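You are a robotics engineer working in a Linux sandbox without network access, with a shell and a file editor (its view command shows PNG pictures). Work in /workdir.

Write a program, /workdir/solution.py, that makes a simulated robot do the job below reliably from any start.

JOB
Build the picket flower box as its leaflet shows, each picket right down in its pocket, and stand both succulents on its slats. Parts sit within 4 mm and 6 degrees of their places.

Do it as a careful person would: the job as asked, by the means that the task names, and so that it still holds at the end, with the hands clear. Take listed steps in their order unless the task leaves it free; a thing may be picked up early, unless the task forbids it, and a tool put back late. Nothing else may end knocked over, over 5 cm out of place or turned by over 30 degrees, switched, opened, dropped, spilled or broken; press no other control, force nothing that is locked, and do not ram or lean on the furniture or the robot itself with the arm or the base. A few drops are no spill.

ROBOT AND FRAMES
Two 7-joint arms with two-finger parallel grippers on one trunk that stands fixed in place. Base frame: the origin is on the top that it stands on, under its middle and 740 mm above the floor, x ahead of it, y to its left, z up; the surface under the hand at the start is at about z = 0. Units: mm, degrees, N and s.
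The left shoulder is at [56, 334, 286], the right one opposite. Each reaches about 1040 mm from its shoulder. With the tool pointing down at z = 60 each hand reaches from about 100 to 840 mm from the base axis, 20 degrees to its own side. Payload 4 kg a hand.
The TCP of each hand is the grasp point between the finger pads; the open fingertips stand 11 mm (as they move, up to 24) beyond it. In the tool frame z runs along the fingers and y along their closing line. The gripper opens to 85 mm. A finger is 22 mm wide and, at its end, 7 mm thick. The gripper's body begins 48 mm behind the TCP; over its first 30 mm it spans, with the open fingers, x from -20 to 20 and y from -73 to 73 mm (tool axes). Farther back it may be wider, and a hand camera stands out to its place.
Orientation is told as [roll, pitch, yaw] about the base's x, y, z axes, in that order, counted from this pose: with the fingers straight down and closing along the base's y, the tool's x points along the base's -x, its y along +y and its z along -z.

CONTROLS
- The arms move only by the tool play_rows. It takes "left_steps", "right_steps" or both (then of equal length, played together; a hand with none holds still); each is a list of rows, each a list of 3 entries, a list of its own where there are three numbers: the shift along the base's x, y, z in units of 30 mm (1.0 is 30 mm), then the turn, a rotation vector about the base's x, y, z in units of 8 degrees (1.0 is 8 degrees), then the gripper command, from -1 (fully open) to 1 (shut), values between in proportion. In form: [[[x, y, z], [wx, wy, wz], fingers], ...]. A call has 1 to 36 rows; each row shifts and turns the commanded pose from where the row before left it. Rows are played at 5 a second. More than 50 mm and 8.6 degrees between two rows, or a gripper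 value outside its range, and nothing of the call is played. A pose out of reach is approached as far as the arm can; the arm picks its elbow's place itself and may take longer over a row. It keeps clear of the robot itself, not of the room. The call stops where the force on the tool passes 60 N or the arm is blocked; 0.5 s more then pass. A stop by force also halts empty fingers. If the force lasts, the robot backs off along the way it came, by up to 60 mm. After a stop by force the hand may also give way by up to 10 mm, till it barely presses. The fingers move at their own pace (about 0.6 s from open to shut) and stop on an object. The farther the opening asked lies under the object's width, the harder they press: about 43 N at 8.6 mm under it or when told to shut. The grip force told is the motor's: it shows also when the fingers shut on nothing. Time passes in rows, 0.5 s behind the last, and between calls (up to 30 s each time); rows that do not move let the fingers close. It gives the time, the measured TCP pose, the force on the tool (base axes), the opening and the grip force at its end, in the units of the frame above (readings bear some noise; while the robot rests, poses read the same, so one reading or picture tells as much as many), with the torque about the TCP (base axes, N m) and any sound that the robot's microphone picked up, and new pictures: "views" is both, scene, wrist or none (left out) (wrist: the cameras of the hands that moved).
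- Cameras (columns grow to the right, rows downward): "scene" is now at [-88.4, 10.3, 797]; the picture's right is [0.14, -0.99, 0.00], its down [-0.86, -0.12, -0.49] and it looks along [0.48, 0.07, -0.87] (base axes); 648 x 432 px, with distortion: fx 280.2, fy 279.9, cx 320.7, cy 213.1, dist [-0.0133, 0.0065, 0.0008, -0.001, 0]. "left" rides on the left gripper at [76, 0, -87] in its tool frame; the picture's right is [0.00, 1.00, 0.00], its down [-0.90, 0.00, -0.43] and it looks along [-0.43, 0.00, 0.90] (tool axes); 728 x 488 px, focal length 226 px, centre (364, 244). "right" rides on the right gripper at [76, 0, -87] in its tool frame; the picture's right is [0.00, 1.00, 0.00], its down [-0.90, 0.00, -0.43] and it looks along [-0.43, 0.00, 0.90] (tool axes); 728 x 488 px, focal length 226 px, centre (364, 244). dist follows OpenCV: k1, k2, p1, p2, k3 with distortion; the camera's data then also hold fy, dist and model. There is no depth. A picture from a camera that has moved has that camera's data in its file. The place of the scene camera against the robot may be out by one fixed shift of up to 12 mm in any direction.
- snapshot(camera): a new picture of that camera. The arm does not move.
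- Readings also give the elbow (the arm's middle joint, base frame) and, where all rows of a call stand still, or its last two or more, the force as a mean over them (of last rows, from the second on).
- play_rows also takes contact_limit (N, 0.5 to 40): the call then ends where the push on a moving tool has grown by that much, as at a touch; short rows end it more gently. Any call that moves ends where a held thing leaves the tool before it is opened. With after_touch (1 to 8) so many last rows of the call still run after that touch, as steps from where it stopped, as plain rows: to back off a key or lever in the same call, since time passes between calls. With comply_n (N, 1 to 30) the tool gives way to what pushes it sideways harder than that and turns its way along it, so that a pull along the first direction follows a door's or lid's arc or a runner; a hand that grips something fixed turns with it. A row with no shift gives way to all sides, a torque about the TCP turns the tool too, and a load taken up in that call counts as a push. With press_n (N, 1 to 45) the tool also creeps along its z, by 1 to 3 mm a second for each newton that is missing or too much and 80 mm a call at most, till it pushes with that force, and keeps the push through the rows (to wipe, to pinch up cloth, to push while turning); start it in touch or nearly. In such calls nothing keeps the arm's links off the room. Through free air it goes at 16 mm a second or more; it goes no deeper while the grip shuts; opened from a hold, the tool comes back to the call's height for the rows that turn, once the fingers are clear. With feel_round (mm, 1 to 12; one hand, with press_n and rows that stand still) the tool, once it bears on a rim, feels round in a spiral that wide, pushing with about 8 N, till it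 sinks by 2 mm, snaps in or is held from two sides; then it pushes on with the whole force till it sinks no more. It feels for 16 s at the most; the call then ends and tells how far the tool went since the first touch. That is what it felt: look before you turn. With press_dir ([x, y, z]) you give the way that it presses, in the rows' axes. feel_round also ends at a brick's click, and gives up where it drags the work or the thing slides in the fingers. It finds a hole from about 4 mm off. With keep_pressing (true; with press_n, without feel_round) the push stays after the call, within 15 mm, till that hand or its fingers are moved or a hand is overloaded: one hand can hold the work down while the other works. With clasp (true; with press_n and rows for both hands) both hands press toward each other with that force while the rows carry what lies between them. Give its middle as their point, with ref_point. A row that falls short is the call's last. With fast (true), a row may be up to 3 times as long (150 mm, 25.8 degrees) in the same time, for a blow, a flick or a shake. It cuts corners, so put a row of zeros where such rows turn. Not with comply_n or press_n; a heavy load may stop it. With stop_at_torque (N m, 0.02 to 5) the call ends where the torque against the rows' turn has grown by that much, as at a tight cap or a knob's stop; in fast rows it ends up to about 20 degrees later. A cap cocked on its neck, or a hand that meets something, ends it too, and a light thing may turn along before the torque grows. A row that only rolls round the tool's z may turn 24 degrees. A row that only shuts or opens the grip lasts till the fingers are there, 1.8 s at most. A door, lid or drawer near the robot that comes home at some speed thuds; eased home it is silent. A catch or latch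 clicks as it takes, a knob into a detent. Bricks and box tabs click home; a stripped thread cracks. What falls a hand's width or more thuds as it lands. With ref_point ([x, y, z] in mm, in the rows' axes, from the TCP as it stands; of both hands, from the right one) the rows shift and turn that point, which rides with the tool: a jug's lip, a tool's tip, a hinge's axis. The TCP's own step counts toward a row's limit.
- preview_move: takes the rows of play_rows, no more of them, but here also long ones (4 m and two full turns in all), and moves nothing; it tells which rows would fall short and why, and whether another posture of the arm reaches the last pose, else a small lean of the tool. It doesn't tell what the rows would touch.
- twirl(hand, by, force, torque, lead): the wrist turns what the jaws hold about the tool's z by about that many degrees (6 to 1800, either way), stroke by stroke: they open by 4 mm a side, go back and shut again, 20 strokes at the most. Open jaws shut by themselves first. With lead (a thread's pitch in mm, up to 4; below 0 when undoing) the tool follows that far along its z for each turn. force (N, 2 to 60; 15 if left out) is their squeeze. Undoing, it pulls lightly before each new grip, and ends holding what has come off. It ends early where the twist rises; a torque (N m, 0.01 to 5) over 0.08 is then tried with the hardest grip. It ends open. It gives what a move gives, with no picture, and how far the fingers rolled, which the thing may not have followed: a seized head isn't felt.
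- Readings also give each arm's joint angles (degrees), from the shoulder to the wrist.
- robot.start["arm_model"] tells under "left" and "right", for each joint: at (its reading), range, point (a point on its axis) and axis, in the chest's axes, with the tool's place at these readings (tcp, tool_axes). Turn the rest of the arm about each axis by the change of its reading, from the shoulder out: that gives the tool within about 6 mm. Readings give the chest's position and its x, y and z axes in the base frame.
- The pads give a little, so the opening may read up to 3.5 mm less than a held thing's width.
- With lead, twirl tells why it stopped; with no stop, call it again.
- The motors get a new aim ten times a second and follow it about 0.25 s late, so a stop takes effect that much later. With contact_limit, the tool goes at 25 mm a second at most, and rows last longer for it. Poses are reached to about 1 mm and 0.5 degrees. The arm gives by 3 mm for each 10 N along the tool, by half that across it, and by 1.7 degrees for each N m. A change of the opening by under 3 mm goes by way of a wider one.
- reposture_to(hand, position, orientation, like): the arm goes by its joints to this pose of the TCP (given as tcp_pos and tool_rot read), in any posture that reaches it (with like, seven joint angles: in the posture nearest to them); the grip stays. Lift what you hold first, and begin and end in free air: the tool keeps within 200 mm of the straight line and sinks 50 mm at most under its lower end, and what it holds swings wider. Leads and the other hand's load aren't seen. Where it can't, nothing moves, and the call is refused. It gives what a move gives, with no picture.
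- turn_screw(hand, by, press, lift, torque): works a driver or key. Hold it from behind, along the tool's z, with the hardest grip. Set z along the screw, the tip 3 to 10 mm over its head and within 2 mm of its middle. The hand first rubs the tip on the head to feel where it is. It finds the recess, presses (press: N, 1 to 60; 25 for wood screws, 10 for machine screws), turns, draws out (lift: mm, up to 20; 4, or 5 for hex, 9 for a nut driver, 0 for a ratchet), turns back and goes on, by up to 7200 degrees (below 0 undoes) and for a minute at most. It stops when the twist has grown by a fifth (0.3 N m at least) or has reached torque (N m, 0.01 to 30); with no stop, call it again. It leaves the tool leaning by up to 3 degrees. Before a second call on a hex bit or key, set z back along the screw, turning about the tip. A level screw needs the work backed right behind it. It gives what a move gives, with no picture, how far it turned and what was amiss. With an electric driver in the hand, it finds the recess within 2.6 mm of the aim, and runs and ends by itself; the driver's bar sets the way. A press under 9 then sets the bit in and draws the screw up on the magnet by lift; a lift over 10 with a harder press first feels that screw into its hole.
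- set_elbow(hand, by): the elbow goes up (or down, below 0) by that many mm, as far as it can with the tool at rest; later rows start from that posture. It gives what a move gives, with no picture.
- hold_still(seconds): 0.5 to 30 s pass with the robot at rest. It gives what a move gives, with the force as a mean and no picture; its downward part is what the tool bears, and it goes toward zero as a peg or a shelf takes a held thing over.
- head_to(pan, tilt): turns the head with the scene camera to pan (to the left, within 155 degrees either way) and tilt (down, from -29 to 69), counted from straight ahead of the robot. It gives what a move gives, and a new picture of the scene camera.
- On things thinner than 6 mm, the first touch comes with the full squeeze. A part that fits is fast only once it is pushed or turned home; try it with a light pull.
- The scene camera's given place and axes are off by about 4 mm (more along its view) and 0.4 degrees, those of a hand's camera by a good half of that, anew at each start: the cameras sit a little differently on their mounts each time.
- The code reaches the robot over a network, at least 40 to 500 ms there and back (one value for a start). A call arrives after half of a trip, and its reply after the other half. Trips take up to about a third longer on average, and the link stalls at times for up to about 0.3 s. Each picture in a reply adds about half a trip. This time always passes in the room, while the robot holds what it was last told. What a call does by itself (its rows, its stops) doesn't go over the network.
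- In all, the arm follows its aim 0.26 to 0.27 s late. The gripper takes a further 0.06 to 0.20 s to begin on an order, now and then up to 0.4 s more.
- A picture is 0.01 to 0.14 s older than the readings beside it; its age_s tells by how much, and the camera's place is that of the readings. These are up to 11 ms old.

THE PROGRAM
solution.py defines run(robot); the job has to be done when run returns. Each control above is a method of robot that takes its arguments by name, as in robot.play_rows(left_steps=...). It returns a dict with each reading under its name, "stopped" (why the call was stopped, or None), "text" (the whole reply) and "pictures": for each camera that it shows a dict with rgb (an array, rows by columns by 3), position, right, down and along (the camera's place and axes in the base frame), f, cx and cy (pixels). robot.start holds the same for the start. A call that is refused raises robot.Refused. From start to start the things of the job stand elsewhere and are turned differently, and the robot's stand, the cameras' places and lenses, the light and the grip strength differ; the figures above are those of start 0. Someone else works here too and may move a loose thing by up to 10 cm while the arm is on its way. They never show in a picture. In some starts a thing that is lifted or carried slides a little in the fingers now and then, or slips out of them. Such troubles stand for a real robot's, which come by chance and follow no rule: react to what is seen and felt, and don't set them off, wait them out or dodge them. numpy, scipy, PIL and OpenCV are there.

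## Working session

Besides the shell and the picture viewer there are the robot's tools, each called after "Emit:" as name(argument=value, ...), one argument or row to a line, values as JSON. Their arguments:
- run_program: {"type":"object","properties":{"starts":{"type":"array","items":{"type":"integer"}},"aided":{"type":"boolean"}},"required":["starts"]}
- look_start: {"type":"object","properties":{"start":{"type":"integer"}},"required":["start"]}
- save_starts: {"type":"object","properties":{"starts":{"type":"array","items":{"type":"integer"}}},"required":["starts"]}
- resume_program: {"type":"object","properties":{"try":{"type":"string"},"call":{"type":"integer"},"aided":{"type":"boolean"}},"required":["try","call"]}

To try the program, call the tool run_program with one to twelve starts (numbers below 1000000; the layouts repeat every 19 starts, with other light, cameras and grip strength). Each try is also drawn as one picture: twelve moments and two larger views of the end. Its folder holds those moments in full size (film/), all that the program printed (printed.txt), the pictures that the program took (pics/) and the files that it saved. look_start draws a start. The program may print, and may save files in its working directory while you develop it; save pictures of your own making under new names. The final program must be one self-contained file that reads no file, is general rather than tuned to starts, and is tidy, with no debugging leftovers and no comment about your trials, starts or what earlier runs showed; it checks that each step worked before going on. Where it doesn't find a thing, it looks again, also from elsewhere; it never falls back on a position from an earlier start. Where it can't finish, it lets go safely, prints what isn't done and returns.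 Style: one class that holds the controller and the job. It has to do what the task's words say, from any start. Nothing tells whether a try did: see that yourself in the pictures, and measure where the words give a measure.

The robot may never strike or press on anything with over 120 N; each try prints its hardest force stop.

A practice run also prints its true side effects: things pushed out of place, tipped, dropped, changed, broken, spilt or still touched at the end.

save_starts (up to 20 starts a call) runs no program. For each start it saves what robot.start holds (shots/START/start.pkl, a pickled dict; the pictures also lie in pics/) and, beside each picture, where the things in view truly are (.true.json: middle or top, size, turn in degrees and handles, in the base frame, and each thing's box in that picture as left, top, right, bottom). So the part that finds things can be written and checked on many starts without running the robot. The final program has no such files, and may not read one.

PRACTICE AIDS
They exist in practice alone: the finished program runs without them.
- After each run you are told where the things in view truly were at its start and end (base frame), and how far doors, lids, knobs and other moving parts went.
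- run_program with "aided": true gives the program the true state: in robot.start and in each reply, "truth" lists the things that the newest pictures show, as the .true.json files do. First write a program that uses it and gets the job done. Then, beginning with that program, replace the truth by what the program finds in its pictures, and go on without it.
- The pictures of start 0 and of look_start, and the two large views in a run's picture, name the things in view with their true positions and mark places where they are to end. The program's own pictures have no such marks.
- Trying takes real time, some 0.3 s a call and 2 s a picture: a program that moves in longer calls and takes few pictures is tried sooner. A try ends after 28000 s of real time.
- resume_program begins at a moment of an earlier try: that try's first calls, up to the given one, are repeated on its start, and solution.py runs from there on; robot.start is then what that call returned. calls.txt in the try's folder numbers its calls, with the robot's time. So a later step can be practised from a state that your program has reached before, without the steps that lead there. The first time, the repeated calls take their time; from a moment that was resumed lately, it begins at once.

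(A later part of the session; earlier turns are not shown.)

```bash
cd /workdir && ls && cat dev/build.sh && cat dev/tr.sh && wc -l src/* solution.py
```

```text
dev
pics
runs
shots
solution.py
src
start0
#!/bin/bash
cd /workdir; cat src/a_geometry.py src/b_models.py src/c_vision.py src/d_job.py > dev/final.py
cat dev/final.py "$@" > solution.py; python -c "import ast;ast.parse(open('solution.py').read())"; wc -l solution.py
#!/bin/bash
# tr.sh run from to
awk -v a=$2 -v b=$3 '{n=$1; if(n=="!!") n=$2; if(n+0>=a && n+0<=b) print}' /workdir/runs/$1/trace.txt | grep -v 'judge(' | grep -v 'changed by as much' | sed -e 's/  */ /g' -e 's/-> None//' -e 's/\[ /[/g' -e 's/\. / /g' -e 's/\.\]/]/g' -e 's/-0\([] ]\)/0\1/g' -e 's/sink(\([a-z]*\), \[[^]]*\],/sink(/' | cut -c1-${4:-200}
   304 src/a_geometry.py
   246 src/b_models.py
   367 src/c_vision.py
   972 src/d_job.py
  1966 solution.py
  3855 total
```

```bash
cd /workdir && cat src/d_job.py | sed -n 1,420p
```

```text
# ---------------------------------------------------------------- the controller and the job

# Where a part is tried, one after the other, when it meets a rim: along the pads, across them, and turned.
TRIALS = ((0, 0, 0), (0, 0, 0), (0, 0, 0), (1.2, 0, 0), (-1.2, 0, 0), (0, 1.2, 0), (0, -1.2, 0), (0, 0, 0.9),
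          (2.4, 0, 0), (-2.4, 0, 0), (0, 0, -0.9), (1.2, 1.2, 0), (-1.2, -1.2, 0), (1.2, -1.2, 0), (-1.2, 1.2, 0))
# By how much a part may be seen shifted and turned, and still count as in its seat.
TOLERANCE = {**dict.fromkeys(PICKET_LENGTH, (3.0, 4.0)), "slat": (3.0, 2.0), "pot": (2.5, 4.0)}
NAMES = {"green": "green picket", "pine": "pine picket", "white": "white picket", "slat": "slat", "pot": "succulent"}


class FlowerBox:
    """Drives the robot and does the job. Poses are kept in the coordinates of the box's frame.

    A step that fails raises RuntimeError; the job then lets go, looks again and tries anew.
    """

    def __init__(self, robot):
        self.robot = robot
        self.troubles = (RuntimeError, ValueError, robot.Refused)
        self.state = robot.start
        self.site = {}  # the frame's pose in the base frame, as each camera and its arm measure it
        self.mount = {camera: np.eye(4) for camera in (*SIDE, "scene")}
        self.wood = {}  # the frame's colour in each camera
        self.opening = dict.fromkeys(SIDE, FULL_OPENING)
        self.fixed = BENCH + MODELS["frame"]["bodies"] + SURROUNDINGS
        self.seats = leaflet_seats()
        self.parts = []
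        self.hand = None  # the hand that is out of its parking place
        self.held = None  # the part in that hand
        self.in_hand = np.eye(4)
        self.way_back = []  # the last way that a hand took, backwards
        self.setbacks = []  # hands with tool poses at which taking or putting a part has failed
        self.doubted = []  # poses at which a close look did not make out the part that was expected

    # ------------------------------------------------------------ what is where

    def tool(self, hand):
        pose = shift(*self.state[hand + "_tcp_pos"])
        pose[:3, :3] = Rotation.from_euler("xyz", self.state[hand + "_tool_rot"], degrees=True).as_matrix()
        return inv(self.site[hand]) @ pose @ DOWN

    def gap(self, hand):
        return self.state[hand + "_finger_gap"]

    def room(self, hand, tool):
        return joint_room(hand, self.site[hand] @ tool)

    def arm(self, hand):
        """Solids of an arm as it stands: its four links, then the gripper."""
        site, tool = self.site[hand], self.tool(hand)
        ends = moved(inv(site), arm_line(hand, site @ tool, self.state[hand + "_elbow"]))
        return [tube(a, b) for a, b in zip(ends, ends[1:])] + posed(gripper(round(self.gap(hand))), tool)

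    def solids(self, but=None):
        """Everything on the table, except for the given part and the one in the hand."""
        return self.fixed + [body for part in self.parts if part is not but and part is not self.held
                             and not part["lost"] for body in solids_of(part["kind"], part["pose"])]

    def standing(self, height, but):
        """What rises above a height, the feet of the arms included."""
        return [body for body in self.solids(but) if body["high"][2] > height] + [self.arm(hand)[0] for hand in SIDE]

    def obstacles(self, hand, but=None):
        """What a hand must keep off, and the same in stacked form for its arm; the other hand is parked."""
        other = OTHER[hand]
        site, parked = self.site[other], self.parking(other)
        ends = moved(inv(site), arm_line(other, site @ parked, posture(other, site @ parked)[1]))
        bodies = self.solids(but) + [tube(a, b) for a, b in zip(ends, ends[1:])] + posed(gripper(85), parked)
        return bodies, stacked(bodies)

    def clearance(self, hand, tool, opening, obstacles, limit=8.0):
        """Least distance of a gripper from the obstacles; negative too where its arm comes near them."""
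        site = self.site[hand]
        ends = moved(inv(site), arm_line(hand, site @ tool, posture(hand, site @ tool)[1]))
        line = np.vstack([along(a, b, 35.0) for a, b in zip(ends[1:], ends[2:])] + [ends[2:]])
        shape = gripper_stack(round(opening))
        play = np.where(np.linalg.norm(line - tool[:3, 3], axis=1) < WRIST_TO_TCP + 1, 6, 20)
        if (distances(line, obstacles[1]) < LINK_RADIUS + play).any() \
                or crowds_column(moved(site @ tool, shape["points"])):
            return -1.0
        return gap_between(shape, tool, obstacles[0], limit)

    def parking(self, hand):
        pose = self.site[hand] @ shift(y=440 * SIDE[hand])
        return inv(self.site[hand]) @ shift(340, pose[1, 3], 340) @ spin("z", 180) @ DOWN

    # ------------------------------------------------------------ moving

    def follow(self, hand, poses, **options):
        """Moves a hand through poses and lets it settle. Tells whether it ended at a touch."""
        finger = 1 - 2 * self.opening[hand] / FULL_OPENING
        path = [self.site[hand] @ pose for pose in (self.tool(hand), *poses)]
        rows = [[((b[:3, 3] - a[:3, 3]) / 30).tolist(), (turn_between(a, b) / 8).tolist(), finger]
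                for a, b in zip(path, path[1:] + path[-1:] * 2)]
        rows.append(rows[-1])
        for first in range(0, len(rows), 36):
            self.state = self.robot.play_rows(**{hand + "_steps": rows[first:first + 36]}, **options)
            stopped = self.state["stopped"]
            if self.held and self.gap(hand) < self.held["width"] - 6:
                self.held.update(pose=self.tool(hand) @ self.in_hand, lost=True)
                self.held = None
                raise RuntimeError("the part slipped out of the fingers")
            if stopped and "contact_limit" in options:
                return True
            if stopped:
                raise RuntimeError("the arm was stopped: " + str(stopped))
        if "press_n" not in options and np.linalg.norm((self.site[hand] @ self.tool(hand) - path[-1])[:3, 3]) > 12:
            raise RuntimeError("the arm fell short of its aim")
        return False

    def glide(self, hand, target, step=20.0, **options):
        return self.follow(hand, paced(straight(self.tool(hand), target), step), **options)

    def lift(self, hand, height, step=20.0, **options):
        return self.glide(hand, shift(z=height) @ self.tool(hand), step, **options)

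    def aim(self, hand, target, point=(0, 0, 0), tolerance=0.35):
        """Goes to a pose and corrects until a point of the tool frame stands true."""
        for _ in range(5):
            tool = self.tool(hand)
            error = moved(target, point) - moved(tool, point)
            askew = np.abs(turn_between(tool, target)).max() > 0.55
            if not askew and np.abs(error[:2]).max() < tolerance and abs(error[2]) < max(tolerance, 1):
                return
            gain = 0.6 if np.linalg.norm(error) < 1.5 else 1.0
            self.glide(hand, target if askew else shift(*gain * error) @ tool, 10.0)

    def set_fingers(self, hand, opening):
        self.opening[hand] = opening
        self.follow(hand, [self.tool(hand)])

    def route(self, hand, start, target, opening, obstacles, load=None):
        """The lowest free way between two poses: straight up, across by an even turn of the joints, straight down.

        load is the kind of a held part with its pose in the hand. Gives the way up and the rest, or None.
        """
        site, shape = self.site[hand], gripper_stack(round(opening))["points"]
        if load:
            carried = MODELS[load[0]]["stack"]
            shape = np.vstack([shape, moved(load[1], carried["points"])])

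        def is_free(tool, margin):
            return self.clearance(hand, tool, opening, obstacles, margin + 1) > margin and not (
                load and (gap_between(carried, tool @ load[1], obstacles[0], margin + 5) < margin + 4
                          or crowds_arm(hand, site @ tool, moved(site @ tool @ load[1], carried["points"]))))

        for margin in (14.0, 6.0):
            high = [start, target]
            for height in range(100, 341, 20):
                raised = [shift(z=max(0.0, height - moved(pose, shape)[:, 2].min())) @ pose for pose in (start, target)]
                high = [new if self.room(hand, new) > margin / 2 - 11 else old for new, old in zip(raised, high)]
                first, last = (posture(hand, site @ pose)[0] for pose in high)
                across = paced(lambda share: inv(site) @ tool_at(hand, first + share * (last - first)), 30.0)
                if all(is_free(tool, margin) for tool in high + across):
                    return paced(straight(start, high[0]), 25.0), across + paced(straight(high[1], target), 25.0)
        return None

    def roundabout(self, hand, start, target, *conditions):
        """A way like that of route, but through a pose high over the frame."""
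        for yaw in range(0, 360, 45):
            hub = shift(z=330) @ spin("z", yaw) @ DOWN
            first = self.room(hand, hub) > 10 and self.route(hand, start, hub, *conditions)
            second = first and self.route(hand, hub, target, *conditions)
            if second:
                return first[0], first[1] + second[0] + second[1]
        return None

    def travel(self, hand, target, opening=None):
        """Takes a hand to a pose, after the other one has made way."""
        if self.hand not in (None, hand):
            self.park()
        self.hand = hand
        request = (hand, self.tool(hand), target, self.gap(hand) if opening is None else opening,
                   self.obstacles(hand), self.held and (self.held["kind"], self.in_hand))
        way = self.route(*request) or self.roundabout(*request)
        if not way and self.way_back and not self.held:
            self.retreat(hand)
            return self.travel(hand, target, opening)
        if not way:
            raise RuntimeError("no free way for the " + hand + " hand")
        self.way_back = way[1][::-1]
        if opening is not None:
            self.opening[hand] = min(self.opening[hand], opening)
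        self.follow(hand, way[0])
        if abs(self.state[hand + "_joint angles"][2]) > 50 and self.tool(hand)[2, 3] > 250 and not self.held:
            self.reposture(hand, self.tool(hand))
        if opening is not None:
            self.opening[hand] = opening
        self.follow(hand, way[1])

    def retreat(self, hand):
        """Takes an empty hand back along the way it came."""
        way, self.way_back = self.way_back, []
        nearest = np.argmin([np.abs((pose - self.tool(hand))[:3] * (100, 100, 100, 1)).sum() for pose in way])
        self.follow(hand, paced(straight(self.tool(hand), way[nearest]), 20.0) + way[nearest:])

    def park(self):
        if self.hand:
            self.travel(self.hand, self.parking(self.hand), FULL_OPENING)
            if abs(self.state[self.hand + "_joint angles"][2]) > 30:
                self.reposture(self.hand, self.parking(self.hand))
            self.hand, self.way_back = None, []

    def reposture(self, hand, target):
        """Goes to a pose in free air by the joints, so that the elbow ends up high."""
        pose = self.site[hand] @ target
        angles = Rotation.from_matrix((pose @ DOWN)[:3, :3]).as_euler("xyz", degrees=True)
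        self.state = self.robot.reposture_to(hand=hand, position=pose[:3, 3].tolist(), orientation=angles.tolist(),
                                             like=posture(hand, pose)[0].tolist())

    # ------------------------------------------------------------ seeing

    def look(self, camera):
        """A new view from a camera, posed in the frame's coordinates."""
        screens = [body for hand in SIDE for body in self.arm(hand)[:1 if hand == camera else None]]
        if camera in SIDE:
            screens += posed(gripper(round(self.gap(camera)))[:-3], self.tool(camera))
        view = make_view(self.robot.snapshot(camera=camera)["pictures"][camera], screens)
        view["pose"] = inv(self.site[camera]) @ view["given"] @ self.mount[camera]
        view["wood"] = self.wood.get(camera)
        return view

    def look_down(self, point, height=290.0, hand=None, yaws=range(0, 360, 30)):
        """A picture from a hand's camera held right over a point, in a list that is empty if none gets there."""
        options = []
        for candidate, yaw in itertools.product([hand] if hand else SIDE, yaws):
            tool = shift(point[0], point[1], height) @ spin("z", yaw) @ DOWN @ shift(x=-60)
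            room = self.room(candidate, tool)
            if room > 0:
                span = np.linalg.norm(moved(self.site[candidate], tool[:3, 3]) - SHOULDER[candidate])
                options.append((span / 10 - min(room, 25) - 15 * (candidate == self.hand), candidate, tool))
        for _, candidate, tool in sorted(options, key=lambda option: option[0]):
            if self.route(candidate, self.parking(candidate), tool, FULL_OPENING, self.obstacles(candidate)) \
                    and self.clearance(candidate, tool, FULL_OPENING, self.obstacles(candidate), 20.0) >= 20:
                self.travel(candidate, tool, FULL_OPENING)
                return [self.look(candidate)]
        return []

    def find_bench(self):
        """Finds the board and the frame on it with the head's camera."""
        seeds = grid_poses([np.eye(4)], np.arange(150, 500, 10), np.arange(-320, 321, 10), np.arange(-32, 33, 4))
        for pan, tilt in ((0, 60), (20, 55), (-20, 55), (0, 45)):
            self.state = self.robot.head_to(pan=pan, tilt=tilt)
            view = make_view(self.robot.snapshot(camera="scene")["pictures"]["scene"])
            for pose in locate(MODELS["board"], seeds, [view], (5, 5, 0, 0, 0, 2))[:4]:
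                pose, support, seen = fit(MODELS["frame"], pose, [view], [], (8, 8, 8, 0, 0, 2),
                                          reaches=(3, 2, 1.5, 1.5))
                wood = np.median(skin_colours(view, MODELS["frame"], pose, []), axis=0)
                board = np.median(skin_colours(view, MODELS["board"], pose, []), axis=0)
                if support > 0.7 and seen > 0.5 and (wood - board) @ (1, -1, 0) > 0.08:
                    self.site = {"scene": pose, **dict.fromkeys(SIDE, shift(z=-pose[2, 3]) @ pose)}
                    self.wood["scene"] = wood
                    return
        raise RuntimeError("the frame was not found")

    def find_leaflet(self):
        """Adds the leaflet, which stands behind the board, and the head's post to what must not be touched."""
        seeds = grid_poses([np.eye(4)], np.arange(310, 350, 5), np.arange(-300, 301, 5), np.arange(-6, 7, 2))
        pose = locate(MODELS["leaflet"], seeds, [self.look("scene")], (2, 3, 0, 0, 0, 1))[0]
        post = posed([turned([(50, 0), (50, 900)], spacing=30.0)], inv(self.site["scene"]))
        self.fixed = self.fixed + solids_of("leaflet", shift(BOARD_X[1] + 108, pose[1, 3])) + post

    def calibrate(self, hand):
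        """Measures the frame and the mount of a hand's camera, from views a quarter turn apart.

        Each view by itself shows the frame shifted by the mount's error, which turns with the hand.
        """
        frame, views, sightings = MODELS["frame"], [], []
        offsets = np.arange(-39, 40, 3)
        seeds = grid_poses([shift(z=z) for z in (-10, -5, 0, 5, 10)], offsets, offsets, (-3, -1, 1, 3))
        for height, yaw in ((230, 0), (190, 90), (190, 180), (210, 135), (190, 45), (250, 90), (220, 0), (230, 180)):
            self.travel(hand, shift(z=height) @ spin("z", yaw * SIDE[hand]) @ DOWN @ shift(x=-15), FULL_OPENING)
            view = self.look(hand)
            pose, support, _ = max((fit(frame, seed, [view], [], (4, 4, 4, 0, 0, 2))
                                    for seed in locate(frame, seeds, [view], (1.5, 1.5, 2, 0, 0, 1))),
                                   key=lambda result: result[1])
            if support > 0.75:
                views.append(view)
                sightings.append(pose)
            if len(views) < 3:
                continue
            slopes = np.vstack([np.c_[np.eye(3, 2), -view["pose"][:3, :3]] for view in views])
            x, y, *error = np.linalg.lstsq(slopes, np.hstack([pose[:3, 3] for pose in sightings]), rcond=None)[0]
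            fitted = [{**view, "pose": view["pose"] @ shift(*error)} for view in views]
            pose, support, _ = fit(frame, placed(sightings[0], (x, y, 0)), fitted, [], (5, 5, 0, 0, 0, 2),
                                   camera_spread=(2, 2, 4, 0.3, 0.3, 0.3))
            if support > 0.94 - 0.03 * len(views):
                self.mount[hand] = inv(fitted[0]["given"]) @ self.site[hand] @ fitted[0]["pose"]
                self.site[hand] = self.site[hand] @ pose
                self.wood[hand] = np.median(np.vstack([skin_colours(view, frame, pose, []) for view in fitted]), axis=0)
                return [{**view, "pose": inv(pose) @ view["pose"], "wood": self.wood[hand]} for view in fitted]
        raise RuntimeError("the " + hand + " camera did not find the frame")

    def track_frame(self, view):
        """Corrects where the frame is taken to be; it has a little play on the board."""
        parts = [body for part in self.parts if not part["lost"] for body in solids_of(part["kind"], part["pose"])]
        pose, support, seen = fit(MODELS["frame"], np.eye(4), [view], parts, (0.5, 0.5, 0, 0, 0, 0.2),
                                  reaches=(2.5, 1.5, 1.5))
        if support > 0.7 and seen > 0.15:
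            pose = straight(np.eye(4), pose)(0.6)
            self.site = {camera: site @ pose for camera, site in self.site.items()}
            view["pose"] = inv(pose) @ view["pose"]

    def track_load(self, hand, view):
        """Corrects the held part's pose in the fingers, where it may have slid. A height just felt counts for more.

        A slat that is held by its faces shows too little of itself; touch alone corrects its pose.
        """
        kind, tool = self.held["kind"], self.tool(hand)
        pose = tool @ self.in_hand
        if self.held["width"] == PICKET_THICKNESS:
            if self.in_hand[2, 2] < -0.75:
                seen = picket_ends(kind, pose, view, tool, 0.12 if self.held["felt"] else 0.02)
                pose = seen if np.linalg.norm((seen - pose)[:3, 3]) > 3 else straight(pose, seen)(0.5)
            pose = fit(MODELS[kind], pose, [view], [], (0, 0.3, 0, 0, 0, 0), tool, (2, 1.5))[0]
        elif self.held["width"] != SLAT_THICKNESS:
            thing, fits = MODELS["slat core" if kind == "slat" else kind], []
            if kind == "slat":
                thing = {**thing, "edges": thing["edges"][on_outline(thing["edges"], moved(inv(self.in_hand), CAMERA))]}
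            for slide, x in itertools.product((0, 4, 8, 12), (0, -5, 5)):
                # The pads centre the part, so what it seems to be off sideways is the camera's error.
                seen, support, _ = fit(thing, shift(z=-slide) @ tool @ shift(x) @ self.in_hand, [dict(view)], [],
                                       (1.5, 0.3, 1.5, 0, 2, 0.2), tool, camera_spread=(1, 0, 0, 0, 0.3, 0.3))
                step = (seen - pose)[:3, 3]
                cost = 0.025 * np.linalg.norm(step[:2]) + (0.05 if self.held["felt"] else 0.01) * abs(step[2])
                if support > 0.5:
                    fits.append((support - cost + (0.6 * rim_contrast(view, seen) if kind == "pot" else 0), seen))
            seen = max(fits, key=lambda result: result[0], default=(0, pose))[1]
            slight = kind == "pot" and np.linalg.norm((seen - pose)[:3, 3]) < 3
            pose = straight(pose, seen)(0.6) if slight else seen
        self.in_hand = inv(tool) @ pose
        self.held.update(pose=pose, felt=False)

    def spot(self, kind, views, families, but=None):
        """The likeliest new part of a kind in the views, or None; families holds seed poses with their spread."""
        thing, others, hits = MODELS[kind], self.solids(but), []
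        whole, maps = stacked(others), evidence(thing, views, others)
        for seeds, spread in families:
            wide = len(seeds) > 1 and spread != SLOTTED
            if wide:
                seeds = seeds[tinted(middle_of(kind, seeds), maps, 41 if kind == "pot" else 5)]
            if wide or len(seeds) > 1:
                seeds = seeds[distances(middle_of(kind, seeds), whole) > 3]
            if wide and spread == LEVEL:
                seeds = every_way(kind, seeds)
            if spread == SLOTTED and kind != "slat" and len(seeds):
                seeds = with_leans(thing, seeds, maps)
            for seed in search(thing, seeds, maps, np.multiply(spread, 1.2)) if wide and len(seeds) else seeds:
                pose, support, tint = match(kind, seed, spread, views, others)
                if support < 0.55 or tint < 0.3 or overlaps(kind, pose, whole):
                    continue
                mark = support + merit_of(thing, pose[None], maps, 400)[0]
                if mark > (0.6 if not wide else 1.05 if kind in PICKET_LENGTH else 0.8):
                    odds = 0.1 * (spread == SLOTTED) if spread != TUMBLED else \
                        -0.15 if is_propped(kind, pose, others) else -0.5
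                    hits.append({"mark": mark + odds, "edges": support + 0.3 * odds,
                                 "seed": seed, "pose": pose, "spread": spread})
        if not hits:
            return None
        best = max(hits, key=lambda hit: hit["mark"])
        # Colour is weak in shade, so the edges decide among the fits to one and the same part.
        rivals = [hit for hit in hits
                  if np.linalg.norm(middle_of(kind, hit["pose"]) - middle_of(kind, best["pose"])) < 7]
        best = max(rivals, key=lambda hit: hit["edges"] + 0.1 * hit["mark"])
        if kind == "slat" and best["pose"][:3, 2] @ (UP + (0.3 * but["pose"][:3, 2] if but else 0)) < 0:
            best["pose"] = best["pose"] @ shift(z=SLAT_THICKNESS) @ spin("x", 180)
        return {"kind": kind, "lost": False, "seat": None, **{key: best[key] for key in ("pose", "seed", "spread")}}

    def resting_places(self, kind, centre, radius, but=None):
        """Seed poses of a part that stands in a slot or pocket, or rests on something level, near a point."""
        xs, ys = (np.arange(max(c - radius, low + 20), min(c + radius, high - 20), 8.0)
                  for c, (low, high) in zip(centre, (TABLE_X, TABLE_Y)))
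        families, ground = [], relief(self.solids(but))
        for attitude in resting(kind):
            seeds = grid_poses([attitude], xs, ys, [0])
            heights = ground(middle_of(kind, seeds))
            seeds[:, 2, 3] += heights
            families.append((seeds[heights < 85], ROUND if kind == "pot" and lean(attitude) < 1 else LEVEL))
        if kind != "pot":
            slots = [place for place in self.seats if place["depth"] and (place["kind"] == "slat") == (kind == "slat")]
            families.append((np.array([slot["pose"] for slot in slots + rack_seats(kind) * (kind != "slat")]), SLOTTED))
        return families

    def tumbled_places(self, kind, centre, but):
        """Seed poses of a part that lies anyhow on other things, near a point."""
        count, points = 200000, MODELS[kind]["edges"][:50, :3]
        seeds = np.tile(np.eye(4), (count, 1, 1))
        seeds[:, :3, :3] = Rotation.random(count, random_state=2).as_matrix()
        seeds[:, :2, 3] = centre[:2] + np.random.default_rng(2).normal(0, 75, (count, 2)) \
            - middle_of(kind, seeds)[:, :2]
        ground = relief(self.solids(but))
        for batch in np.array_split(seeds, 20):
            spots = points @ batch[:, :3, :3].transpose(0, 2, 1) + batch[:, None, :3, 3]
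            batch[:, 2, 3] = np.quantile(ground(spots) - spots[..., 2], 0.94, axis=1)
        return [(seeds[middle_of(kind, seeds)[:, 2] < 190], TUMBLED)]

    def survey(self):
        """Calibrates both hands and takes stock of all the parts."""
        views = []
        for hand in ("right", "left"):
            views += self.calibrate(hand)[1:2]
            views += self.look_down((40, 320 * SIDE[hand]), hand=hand, yaws=[-90 * SIDE[hand]])
        self.park()
        views.append(self.look("scene"))
        for kind in sorted((place["kind"] for place in self.seats), key=KINDS.index):
            families = [(np.array([slot["pose"] for slot in rack_seats(kind)]), SLOTTED)] if kind in PICKET_LENGTH \
                else self.resting_places(kind, (0, 0), 700)
            self.parts.append(self.spot(kind, views, families) or missing(kind))

    def hunt(self, part):
        """Looks for a lost part from four sides, first where it was last, then all over the table."""
        kind = part["kind"]
        last = middle_of(kind, part["pose"])[:2]
        regions = np.array([(0, 0), (0, -380), (0, 380), (-200, -180), (-200, 180)])
        for centre in [last, *regions[np.linalg.norm(regions - last, axis=1) > 10]]:
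            views = []
            for offset in ((-70, 90), (70, 90), (70, -90), (-70, -90), (0, 0)):
                views += self.look_down(centre + offset) if len(views) < 4 else []
            families = self.resting_places(kind, centre, 240, part) + self.tumbled_places(kind, centre, part)
```

```bash
cd /workdir && cat src/d_job.py | sed -n 420,760p
```

```text
            families = self.resting_places(kind, centre, 240, part) + self.tumbled_places(kind, centre, part)
            found = len(views) > 1 and self.spot(kind, views, families, part)
            if found:
                part.update(found)
                return
        self.parts = [other for other in self.parts if other is not part]
        raise RuntimeError("a " + NAMES[kind] + " was not found")

    def confirm(self, part, views):
        """Measures a part anew. Tells whether it is still about where it was; else it counts as lost."""
        kind, before, spread = part["kind"], part["pose"], part["spread"]
        start = part["seed"] if spread == SLOTTED else before
        families = [(start[None], spread)]
        if spread in (LEVEL, ROUND):
            families += self.resting_places(kind, middle_of(kind, before)[:2], 130, part)
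        found = self.spot(kind, views, families, part)
        if not found or not self.is_at(found, before, 6.0, 8.0):
            loosened = np.maximum(spread, (0, 0, kind == "pot", 0, 0, 0))
            pose, support, tint = match(kind, start, loosened, views, self.solids(part))
            if support > (0.72 if kind == "pot" else 0.82) and tint > 0.25:
                found = {"pose": pose, "lost": False}
        part.update(found or {"lost": True})
        part["lost"] = part["lost"] or not self.is_at(part, before, 6.0, 8.0)
        return not part["lost"]

    @staticmethod
    def is_at(part, pose, distance, angle):
        kind = part["kind"]
        askew = np.degrees(np.arccos(np.clip(part["pose"][:3, 2] @ pose[:3, 2], -1, 1))) if kind == "pot" else \
            min(np.linalg.norm(turn_between(part["pose"], pose @ twin)) for twin in SYMMETRIES[kind])
        return np.linalg.norm(middle_of(kind, part["pose"]) - middle_of(kind, pose)) < distance and askew < angle

    # ------------------------------------------------------------ planning

    @staticmethod
    def way_out(tool):
        """The direction nearest to straight up in which the fingers slide off what lies between them."""
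        way = UP - tool[:3, 1] * tool[2, 1]
        return way / np.linalg.norm(way)

    def misgiving(self, hand, tool):
        """The added cost of a tool pose at which the hand has failed before."""
        return 30 * sum(which == hand and np.abs((failed - tool)[:3] * (40, 40, 40, 1)).max() < 14
                        for which, failed in self.setbacks) ** 2

    def stances(self, hand, kind, pose, grip):
        """Tool poses within the arm's reach that hold a part at a pose by a grip, the easiest first."""
        out = []
        for twin in SYMMETRIES[kind]:
            tool = pose @ twin @ grip["pose"]
            if tool[2, 2] > -0.1 or abs(tool[2, 1]) > 0.6:
                continue
            room = self.room(hand, tool)
            if room > 0 and min(self.room(hand, shift(z=z) @ tool) for z in (70, 150)) > -2:
                span = np.linalg.norm(moved(self.site[hand], tool[:3, 3]) - SHOULDER[hand])
                out.append((0.8 * lean(tool) + 100 * abs(tool[2, 1]) + 1.5 * max(0, 15 - room) + 0.04 * span
                            + self.misgiving(hand, tool), tool))
        return sorted(out, key=lambda stance: stance[0])

    def free_stance(self, hand, stances, width, obstacles):
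        """The best of the stances that open fingers can enter and leave: its cost, tool pose and opening."""
        best = None
        for cost, tool in stances:
            if best and cost > best[0]:
                break
            for play, penalty in ((18, 0), (9, 12)):
                least = 6.0
                for out, opening in ((0, width), *((out, width + play) for out in (0, 12, 25, 40, 60, 85, 110, 140))):
                    at = shift(*out * self.way_out(tool)) @ tool
                    least = min(least, self.clearance(hand, at, opening, obstacles, 6.0))
                    if least < 1.0:
                        break
                total = cost + penalty + 5 * (6 - least)
                if least >= 1.0 and (not best or total < best[0]):
                    best = (total, tool, width + play)
        return best

    def show_pose(self, part, place, target):
        """Where a carried part is measured before it goes down: over bare board, and above what stands near."""
        height = place["depth"] + 24
        if place["aside"].any():
            near = [body["high"][2] for body in self.solids(part) if body["high"][2] < 250
                    and (np.abs((body["low"] + body["high"])[:2] / 2 - target[:2, 3]) < 75).all()]
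            height = max([height, *(top + 22 - target[2, 3] for top in near)])
        return shift(*place["aside"] + height * UP) @ target

    def transfer(self, part, start, place, memo):
        """The best way for one hand to take a part from a pose to a seat, or None."""
        kind, options, best = part["kind"], [], None

        def recall(work, hand, index, pose):
            key = (work, hand, index, pose.tobytes())
            if key not in memo:
                grip = GRIPS[kind][index]
                if hand not in memo:
                    memo[hand] = self.obstacles(hand, part)
                memo[key] = self.stances(hand, kind, pose, grip) if work == "reach" else \
                    self.free_stance(hand, recall("reach", hand, index, pose), grip["width"], memo[hand])
            return memo[key]

        for hand, (index, grip) in itertools.product(SIDE, enumerate(GRIPS[kind])):
            take = (grip["exact"] or not place["depth"]) and recall("reach", hand, index, start)
            leave = take and recall("reach", hand, index, place["pose"])
            if leave:
                extra = grip["cost"] + 4 * (hand != self.hand)
                options.append((extra + take[0][0] + leave[0][0], extra, hand, index))
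        for least, extra, hand, index in sorted(options):
            if best and least > best["cost"]:
                break
            take = recall("free", hand, index, start)
            leave = take and recall("free", hand, index, place["pose"])
            if not leave or (best and extra + take[0] + leave[0] >= best["cost"]):
                continue
            grip, width = inv(start) @ take[1], GRIPS[kind][index]["width"]
            target = leave[1] @ inv(grip)
            show = self.show_pose(part, place, target) @ grip
            over = self.over({**part, "pose": start}, *take[1:])
            if self.room(hand, show) > -2 and self.route(hand, self.parking(hand), over, take[2], memo[hand]) \
                    and self.route(hand, take[1], show, width, memo[hand], (kind, inv(grip))):
                best = {"cost": extra + take[0] + leave[0], "part": part, "hand": hand, "grip": grip, "width": width,
                        "opening": take[2], "release": leave[2], "place": place, "target": target}
        return best

    def free_spots(self, part, attitude, yaws, count):
        """Seats for a part on the board or the table, well clear of all else and spread out, the nearest first."""
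        kind, standing = part["kind"], self.standing(BOARD_TOP, part)
        poses = grid_poses([attitude], np.arange(-170, 171, 48), np.arange(-560, 561, 40), yaws)
        poses = poses[np.argsort(np.linalg.norm(middle_of(kind, poses)[:, :2] - middle_of(kind, part["pose"])[:2]
                                                - (120, 0), axis=1), kind="stable")]
        spots, stack = [], MODELS[kind]["stack"]
        for pose in poses:
            points = moved(pose, stack["points"][::10])
            if on_board(points, -10).all():
                pose = shift(z=BOARD_TOP) @ pose
            elif on_board(points, 25).any():
                continue
            apart = all(np.linalg.norm((pose - spot["pose"])[:3, 3]) > (60 if kind == "pot" else 130)
                        or np.abs(pose - spot["pose"])[:3, :3].max() > 0.1 for spot in spots)
            if apart and gap_between(stack, pose, standing, 36.0) > 35:
                spots.append(seat(kind, pose))
            if len(spots) == count:
                break
        return spots

    def stages(self, part):
        """Lists of seats where a part can be put down the right way up, the safest first."""
        kind = part["kind"]
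        if kind == "pot":
            return [self.free_spots(part, resting(kind)[0], [0], 10)]
        spots, others = self.free_spots(part, resting(kind)[0], range(0, 180, 45), 32), stacked(self.solids(part))
        if kind == "slat":
            return [spots, [leaning for spot in spots for leaning in toppling(spot)]]
        return [[slot for slot in rack_seats(kind) if not overlaps(kind, slot["pose"], others)], spots]

    def detour(self, part, place):
        """The first of several moves that take a part to its seat by way of other places, or None."""
        memo, stages = {}, self.stages(part)

        def first_move(start, spots, goes_on):
            moves = filter(None, (self.transfer(part, start, spot, memo) for spot in spots))
            return next((move for move in sorted(moves, key=lambda move: move["cost"])
                         if goes_on(move["place"]["rest"])), None)

        def via_stage(start):
            moves = (first_move(start, spots, lambda pose: self.transfer(part, pose, place, memo)) for spots in stages)
            return next(filter(None, moves), None)

        moves = (first_move(righted(part), self.free_spots(part, attitude, range(0, 360, 45), 40), via_stage)
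                 for attitude in resting(part["kind"])[1:])
        return via_stage(righted(part)) or next(filter(None, moves), None)

    # ------------------------------------------------------------ handling

    def over(self, part, tool, opening):
        """The pose on the way out from a grip at which the fingers have just left the part."""
        way = self.way_out(tool)
        top = moved(part["pose"], MODELS[part["kind"]]["stack"]["points"])[:, 2].max()
        tips = moved(tool, gripper_stack(round(opening))["points"])[:, 2].min()
        return shift(*way * min(130.0, (top + 18 - tips) / way[2])) @ tool

    def pick(self, move):
        """Takes a part after a last look at it. Tells whether it did; the part may have been moved."""
        part, hand, opening = move["part"], move["hand"], move["opening"]
        planned = righted(part) @ move["grip"]
        self.travel(hand, self.over(part, planned, opening), opening)
        expected = dict(part)
        if not self.confirm(part, [self.look(hand)]):
            # A part that the searches from above keep finding here is just hard to make out from close by.
            self.doubted.append(expected["pose"])
            if sum(self.is_at(expected, pose, 4.0, 6.0) for pose in self.doubted) < 3:
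                return False
            part.update(expected)
        grip = min((twin @ move["grip"] for twin in SYMMETRIES[part["kind"]]),
                   key=lambda grip: np.linalg.norm(turn_between(part["pose"] @ grip, planned)))
        tool = righted(part) @ grip
        if self.clearance(hand, tool, opening, self.obstacles(hand, part)) < 0.3:
            return False
        entry = placed(tool, (part["pose"] @ grip)[:3, 3])
        self.aim(hand, self.over(part, entry, opening), tolerance=1.5)
        if self.glide(hand, entry, 4.0, contact_limit=6):
            part["lost"] = True
            raise RuntimeError("the fingers met something on the way down")
        self.aim(hand, tool, tolerance=0.6)
        self.set_fingers(hand, 0.0)
        if not -4.5 < self.gap(hand) - move["width"] < 2.5:
            part["lost"] = True
            self.set_fingers(hand, opening)
            raise RuntimeError("the fingers did not close on the part")
        error = inv(part["pose"] @ grip) @ self.tool(hand)
        self.in_hand = inv(grip @ shift(error[0, 3], 0, error[2, 3]) @ spin("y", turn_between(np.eye(4), error)[1]))
        part.update(width=move["width"], seat=None, felt=False)
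        self.held = part
        in_frame = (np.abs(part["pose"][:2, 3]) < (85, 114)).all()
        if self.lift(hand, 48 if part["spread"] == SLOTTED else 15, 5.0, contact_limit=5 if in_frame else 20):
            self.release(hand, opening)
            raise RuntimeError("the part is stuck")
        return True

    def sink(self, hand, target, height, step, limit):
        """Lowers the held part to a height over its target, or to a touch; gives the height it came to."""
        def above():
            return (self.tool(hand) @ self.in_hand - target)[2, 3]
        self.lift(hand, height - above(), step, contact_limit=limit)
        return above()

    def measure(self, hand, show, with_frame=True):
        """Carries the held part to a pose and looks how it sits in the fingers."""
        self.travel(hand, show @ inv(self.in_hand))
        view = self.look(hand)
        self.track_load(hand, view)
        if with_frame:
            self.track_frame(view)

    def can_hold(self, hand, pose):
        """Whether the hand can bring the held part to a pose."""
        tool = pose @ inv(self.in_hand)
        return self.room(hand, tool) > -4 and self.clearance(hand, tool, self.gap(hand), self.obstacles(hand)) >= 0

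    def note_touch(self, hand, surplus):
        """Takes in that the held part touched down while it was thought to be that much higher."""
        tool = self.tool(hand)
        way = self.way_out(tool)
        self.in_hand = inv(tool) @ shift(*-surplus * way / way[2]) @ tool @ self.in_hand
        self.held["felt"] = True

    def put(self, hand, place, target):
        """Brings the held part down into a seat, by sight and by touch. Tells whether it is to be let go there."""
        as_taken = self.in_hand
        step = self.set_down if not place["depth"] else self.lay_in if place["kind"] == "slat" else self.slot_in
        for attempt, (x, y, yaw) in enumerate(TRIALS if place["depth"] else TRIALS[:3]):
            if step == self.slot_in and abs(turn_between(as_taken, self.in_hand)[1]) > 4:
                self.in_hand = as_taken @ shift(0, *(inv(as_taken) @ self.in_hand)[1:3, 3])
            show = self.show_pose(self.held, place, target)
            self.measure(hand, self.plain_ground(hand, show) if step == self.lay_in else show,
                         attempt or step != self.slot_in)
            if step == self.slot_in and attempt % 5 == 2:
                self.in_hand = as_taken @ shift(0, *(inv(as_taken) @ self.in_hand)[1:3, 3])
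            if not self.can_hold(hand, target):
                return False
            offset = shift(y, x) if self.held["width"] == PICKET_WIDTH else shift(x, y)
            if step(hand, place, target @ offset @ spin("z", yaw), attempt):
                return True
        return False

    def set_down(self, hand, place, target, attempt):
        """Lowers the held part on to a level surface; a touch at the wrong height shows that it sits otherwise."""
        for start in (12, 4):
            self.aim(hand, shift(z=start) @ target @ inv(self.in_hand), self.in_hand[:3, 3], 0.7)
            height = self.sink(hand, target, -12, 1.2, 4)
            self.note_touch(hand, height)
            if abs(height) > 3 + 2.5 * attempt:
                return False
            if np.linalg.norm((self.tool(hand) @ self.in_hand - target)[:2, 3]) < 1.6:
                break
        return True

    def slot_in(self, hand, place, target, attempt):
        """Lowers the held picket into a slot or pocket, keeping off the pocket's high inner wall at first."""
        depth, point = place["depth"], self.in_hand[:3, 3]
        away = np.sign(place["aside"]) * (depth == POCKET_RIM - POCKET_FLOOR)
        tool = shift(*-away * (0.7 if attempt else 0.2)) @ target @ inv(self.in_hand)
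        for start, end, offset, tolerance, step in (((self.tool(hand) - tool)[2, 3], depth + 13, 1.5, 1.0, 5.0),
                                                    (depth + 13, depth + 5, 1.7, 0.7, 3.0),
                                                    (depth + 4, depth - 14, 0.0, 0.35, 1.2)):
            self.aim(hand, shift(*offset * away + start * UP) @ tool, point, tolerance)
            height = self.sink(hand, target, end, step, 5)
            if self.state["stopped"] and height > depth - 12:
                if height < depth + 7 or attempt % 2:
                    self.note_touch(hand, height - depth)
                return False
        self.sink(hand, target, 6, 5.0, 12)
        height = self.sink(hand, target, -14, 1.2, 4)
        for _ in range(3):
            if height > 6:
                height = self.sink(hand, target, -14, 1.2, 12)
        return height < 12 or self.lift(hand, depth + 10 - height, 3.0, contact_limit=4)

    def plain_ground(self, hand, show):
        """The pose nearest to the given one at which the camera sees an end of the held slat against a plain ground."""
        eye = moved(inv(self.in_hand), CAMERA)
        end = np.sign(self.in_hand[0, 0]) * SLAT_LENGTH / 2
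        sight = moved(self.in_hand, (end, 0, SLAT_THICKNESS)) - CAMERA
        marks = [(x + (end if sight[0] < 0.35 * sight[2] else -end), y, 7) for x in (-12, 0, 12) for y in (-6, 6)]
        for offset in (0, 15, -15, 30, -30, 45, -45, 60, -60):
            pose = show @ shift(offset)
            rays = moved(pose, marks) - moved(pose, eye)
            if np.ptp(rays[:, 2] * first_hit(moved(pose, eye), rays, self.solids())) < 1 and self.can_hold(hand, pose) \
                    and gap_between(MODELS["slat"]["stack"], pose, self.solids()) > 15:
                return pose
        return show

    def lay_in(self, hand, place, target, attempt):
        """Lays the held slat into its notches; a press on the rims beside them first levels it and tells its height."""
        rims = shift(6 * np.sign(target[0, 3]), 0, place["depth"]) @ target
        self.aim(hand, shift(z=14) @ rims @ inv(self.in_hand), tolerance=1.5)
        surprise = self.sink(hand, rims, -13, 1.5, 10)
        if surprise < -11:
            self.note_touch(hand, surprise)
        if abs(surprise) > 11:
            return False
        tool = self.tool(hand)
        pose, pads = tool @ self.in_hand, shift(*moved(inv(self.in_hand), (0, 0, 12)))
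        pose = pose @ pads @ spin("y", np.degrees(np.arcsin(pose[2, 0]))) @ inv(pads)
        self.in_hand = inv(tool) @ shift(z=rims[2, 3] - pose[2, 3]) @ pose
        self.lift(hand, 4, 5.0)
        if abs(surprise) > 3.5 and attempt % 2 == 0:
            return False
        self.aim(hand, shift(z=place["depth"] + 3) @ target @ inv(self.in_hand), self.in_hand[:3, 3])
        height = self.sink(hand, target, -5, 1.2, 6)
        if 2 <= height < 6 and self.slide_home(hand, target[:3, 0]):
            height = self.sink(hand, target, -5, 1.2, 6)
        return abs(height) < 2

    def slide_home(self, hand, way):
        """Slides a slat that has only one end in its notch until that end meets the wall. Tells whether it did."""
        way = way * (1 if np.cross(self.state[hand + "_torque"], UP) @ way > 0 else -1)
        self.lift(hand, 1.0)
        return any(self.glide(hand, shift(*reach * way) @ self.tool(hand), 0.6, contact_limit=3) for reach in (7, -15))

    def release(self, hand, opening):
        """Lets go of the held part and draws the fingers off it."""
```

```bash
cd /workdir && cat src/d_job.py | sed -n 760,975p
```

```text
        """Lets go of the held part and draws the fingers off it."""
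        part, self.held = self.held, None
        part["pose"] = self.tool(hand) @ self.in_hand
        self.set_fingers(hand, opening)
        self.glide(hand, self.over(part, self.tool(hand), opening), 10.0)

    def carry_out(self, move):
        """Picks, puts down, lets go and checks by sight where the part has come to rest."""
        part, hand, place = move["part"], move["hand"], move["place"]
        self.setbacks.append((hand, righted(part) @ move["grip"]))
        if not self.pick(move):
            return
        self.setbacks[-1] = (hand, move["target"] @ move["grip"])
        if not self.put(hand, place, move["target"]):
            raise RuntimeError("the part did not go into its place")
        self.setbacks.pop()
        self.release(hand, move["release"])
        rest = place["rest"] @ inv(place["pose"]) @ move["target"]
        part.update(pose=rest, seed=rest, spread=SLOTTED if place["depth"] else
                    ROUND if part["kind"] == "pot" and lean(rest) < 1 else LEVEL)
        if any(place is final for final in self.seats):
            part["seat"] = place
            self.inspect([part], hand)
        else:
            self.confirm(part, [self.look(hand)])

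    def inspect(self, parts, hand):
        """Looks into the box. A part stays counted as placed only if a view shows it in its seat."""
        for point, yaws in (((0, 0), (180, 0)), ((0, 50), (90, 60, 120)), ((0, -50), (270, 240, 300))):
            views = self.look_down(point, 270.0, hand, yaws) if parts else []
            if views:
                self.track_frame(views[0])
                parts = [part for part in parts if not self.is_seated(part, views)]
        for part in parts:
            part.update(seat=None, lost=True)

    def is_seated(self, part, views):
        """Whether the views fit a part in its seat, and better than one that stands a little beside or above it."""
        kind, pose, others = part["kind"], part["seat"]["pose"], self.solids(part)
        if kind == "pot":
            spread, rivals = ROUND, [spin("z", angle)[:3, 0] * 4 for angle in range(0, 360, 90)]
        else:
            spread, rivals = (1.5, 1.5, 1.5, 1.5, 1.5, 1), [6 * UP, 12 * UP] * (kind != "slat")
        fits = [match(kind, shift(*offset) @ pose, spread, views, others) for offset in [0 * UP, *rivals]]
        marks = [support + 0.1 * self.is_at({"kind": kind, "pose": seen}, pose, 3.0, 4.0) for seen, support, _ in fits]
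        seen, support, tint = fits[np.argmax(marks)]
        return support > (0.77 if kind == "slat" else 0.62) and tint > 0.25 \
            and self.is_at({"kind": kind, "pose": seen}, pose, *TOLERANCE[kind])

    def rub(self, part, point, ways):
        """Presses shut fingertips on a part at a point and slides them to offsets from it; tells whether it could."""
        above = np.array([*point[:2], 300.0])
        top = above - 300 * UP * first_hit(above, [-300 * UP], solids_of(part["kind"], part["pose"]))[0]
        ends, options = [0 * UP, *ways], []
        for hand, yaw, tilt in itertools.product(SIDE, range(0, 360, 30), range(-45, 46, 15)):
            tool = shift(*top) @ spin("z", yaw) @ DOWN @ spin("y", tilt) @ shift(z=-fingertip(0))
            if min(self.room(hand, shift(*end + z * UP) @ tool) for end in ends for z in (0, 120)) > 0:
                span = np.linalg.norm(moved(self.site[hand], top) - SHOULDER[hand])
                options.append((abs(tilt) + 0.02 * span + self.misgiving(hand, tool), hand, tool))
        obstacles = {hand: self.obstacles(hand, part) for hand in SIDE}
        for _, hand, tool in sorted(options, key=lambda option: option[0]):
            if all(self.clearance(hand, shift(*end + z * UP) @ tool, 0, obstacles[hand]) > 2
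                   for end in ends for z in (0, 30, 60, 100, 140)):
                self.setbacks.append((hand, tool))
                self.travel(hand, shift(z=30) @ tool, 0.0)
                self.setbacks.pop()
                part["lost"] = True
                if self.lift(hand, -38, 2.0, contact_limit=4):
                    stops = [shift(*end) @ self.tool(hand) for end in ends]
                    strokes = [pose for a, b in zip(stops, stops[1:]) for pose in paced(straight(a, b), 3.0)]
                    self.follow(hand, stops[:1] * 8 + strokes, press_n=8, press_dir=[0, 0, -1])
                self.lift(hand, 60)
                return True
        return False

    def settle(self, part):
        """Slides a slat that rides on the edges of its notches down into them. Tells whether it was tried."""
        if not any(place["kind"] == part["kind"] == "slat" and self.is_at(part, place["pose"], 8.0, 28.0)
                   for place in self.seats):
            return False
        high_end = max(moved(part["pose"], [(55 * end, 0, SLAT_THICKNESS) for end in BOTH]), key=lambda end: end[2])
        downhill = np.sign(part["pose"][0, 2])
        return self.rub(part, high_end, np.array([(4, 0, 0), (6, 4, 0), (8, -4, 0)]) * (downhill, 1, 1))

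    def drag(self, part):
        """Slides a part that the fingers can't get round into the open."""
        kind, pose = part["kind"], part["pose"]
        others = self.standing(pose[2, 3] + 2, part)

        def gap_after(way):
            return gap_between(MODELS[kind]["stack"], shift(*way) @ pose, others, 120.0)

        now = gap_after(0 * UP)
        ways = [length * spin("z", angle)[:3, 0] for length in (25, 45) for angle in range(0, 360, 30) if now < 90]
        for way in sorted(ways, key=lambda way: 0.3 * np.linalg.norm(way) - min(gap_after(way), now + 30)):
            if min(gap_after(share * way) for share in (0.3, 0.6, 1)) >= min(now, 5.0) - 1 \
                    and self.rub(part, middle_of(kind, pose), [way]):
                return
        part["lost"] = True
        raise RuntimeError("the " + NAMES[kind] + " can't be reached")

    def refuge(self, hand, places):
        """The first of the seats to which the hand can bring the held part, with the part's pose there, or None."""
        part, obstacles = self.held, self.obstacles(hand)
        for place, twin in itertools.product(places, SYMMETRIES[part["kind"]]):
            target = place["pose"] @ twin
            tool, show = (pose @ inv(self.in_hand) for pose in (shift(z=8) @ target,
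                                                                self.show_pose(part, place, target)))
            if self.room(hand, tool) > 5 and self.room(hand, show) > 0 and tool[2, 2] < -0.3 \
                    and self.free_stance(hand, [(0, tool)], part["width"], obstacles) \
                    and self.route(hand, self.tool(hand), show, part["width"], obstacles, (part["kind"], self.in_hand)):
                return place, target
        return None

    def recover(self):
        """After a failed step: puts down what the hand holds, opens it and raises it."""
        hand, part = self.hand, self.held
        if part:
            if self.room(hand, shift(z=50) @ self.tool(hand)) > 0:
                self.lift(hand, 50, 5.0, contact_limit=15)
            for places in self.stages(part) + [self.free_spots(part, attitude, range(0, 360, 45), 24)
                                               for attitude in resting(part["kind"])[1:]]:
                found = self.refuge(hand, places)
                if found and (self.put(hand, *found) or not found[0]["depth"]):
                    break
            self.let_go()
        elif hand and self.tool(hand)[2, 3] < 220:
            self.set_fingers(hand, max(self.opening[hand], min(FULL_OPENING, self.gap(hand) + 10)))
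            self.lift(hand, 40, 5.0, contact_limit=15)

    def let_go(self):
        """Lowers the held part, if there is one, on to what lies under it; it has to be looked for again."""
        if self.held:
            self.held["lost"] = True
            self.lift(self.hand, -self.tool(self.hand)[2, 3], 2.5, contact_limit=4)
            self.release(self.hand, self.gap(self.hand) + 10)

    # ------------------------------------------------------------ the job

    def is_filled(self, place):
        return any(part["seat"] is place for part in self.parts)

    def advance(self, place):
        """Makes one move towards filling a seat."""
        kind = place["kind"]
        for part in [part for part in self.parts if part["lost"]]:
            self.hunt(part)
            for other in self.seats:
                if other["kind"] == part["kind"] and self.is_at(part, other["pose"], *TOLERANCE[other["kind"]]):
                    part.update(seat=other, pose=other["pose"])
        if self.is_filled(place):
            return
        loose = [part for part in self.parts if part["kind"] == kind and not part["seat"]]
        if not loose:
            self.parts.append(missing(kind))
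            return
        inside = [part for part in loose if (np.abs(middle_of(kind, part["pose"])[:2]) < (110, 140)).all()]
        tumbled = [part for part in loose if part["spread"] == TUMBLED]
        for group in [inside] if inside else [tumbled, loose]:
            moves = [self.transfer(part, righted(part), place, {}) for part in group]
            move = min(filter(None, moves), default=None, key=lambda move: move["cost"]
                       + 0.05 * np.linalg.norm((move["part"]["pose"] - place["pose"])[:3, 3]))
            move = move or next(filter(None, (self.detour(part, place) for part in group)), None)
            if move:
                return self.carry_out(move)
        stuck = (inside or tumbled or loose)[0]
        if not self.settle(stuck):
            self.drag(stuck)

    def fill(self, place):
        for _ in range(16):
            if self.is_filled(place):
                return
            try:
                if self.held:
                    self.recover()
                self.advance(place)
            except self.troubles:
                with contextlib.suppress(*self.troubles):
                    self.recover()
        if not self.is_filled(place):
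            raise RuntimeError("a " + NAMES[place["kind"]] + " could not be put in its place")

    def prepare(self):
        """Finds the bench and brings both arms to their parking places, elbows up."""
        self.find_bench()
        for hand in SIDE:
            base = self.site[hand] @ self.tool(hand)
            self.glide(hand, shift(min(0, 440 - base[0, 3]), 0, max(0, 370 - base[2, 3])) @ self.tool(hand))
            self.reposture(hand, self.parking(hand))
        self.find_leaflet()

    def run(self):
        try:
            self.prepare()
            self.survey()
            for place in self.seats:
                self.fill(place)
            self.inspect([part for part in self.parts if part["seat"]], self.hand)
            for place in self.seats:
                self.fill(place)
        except self.troubles as trouble:
            print("Stopped early:", trouble)
        for step in (self.let_go, self.park):
            with contextlib.suppress(*self.troubles):
                step()
        for place in self.seats:
            if not self.is_filled(place):
                print("Not done: the %s at x %.0f, y %.0f of the frame" % (NAMES[place["kind"]], *place["pose"][:2, 3]))


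def run(robot):
    FlowerBox(robot).run()
```

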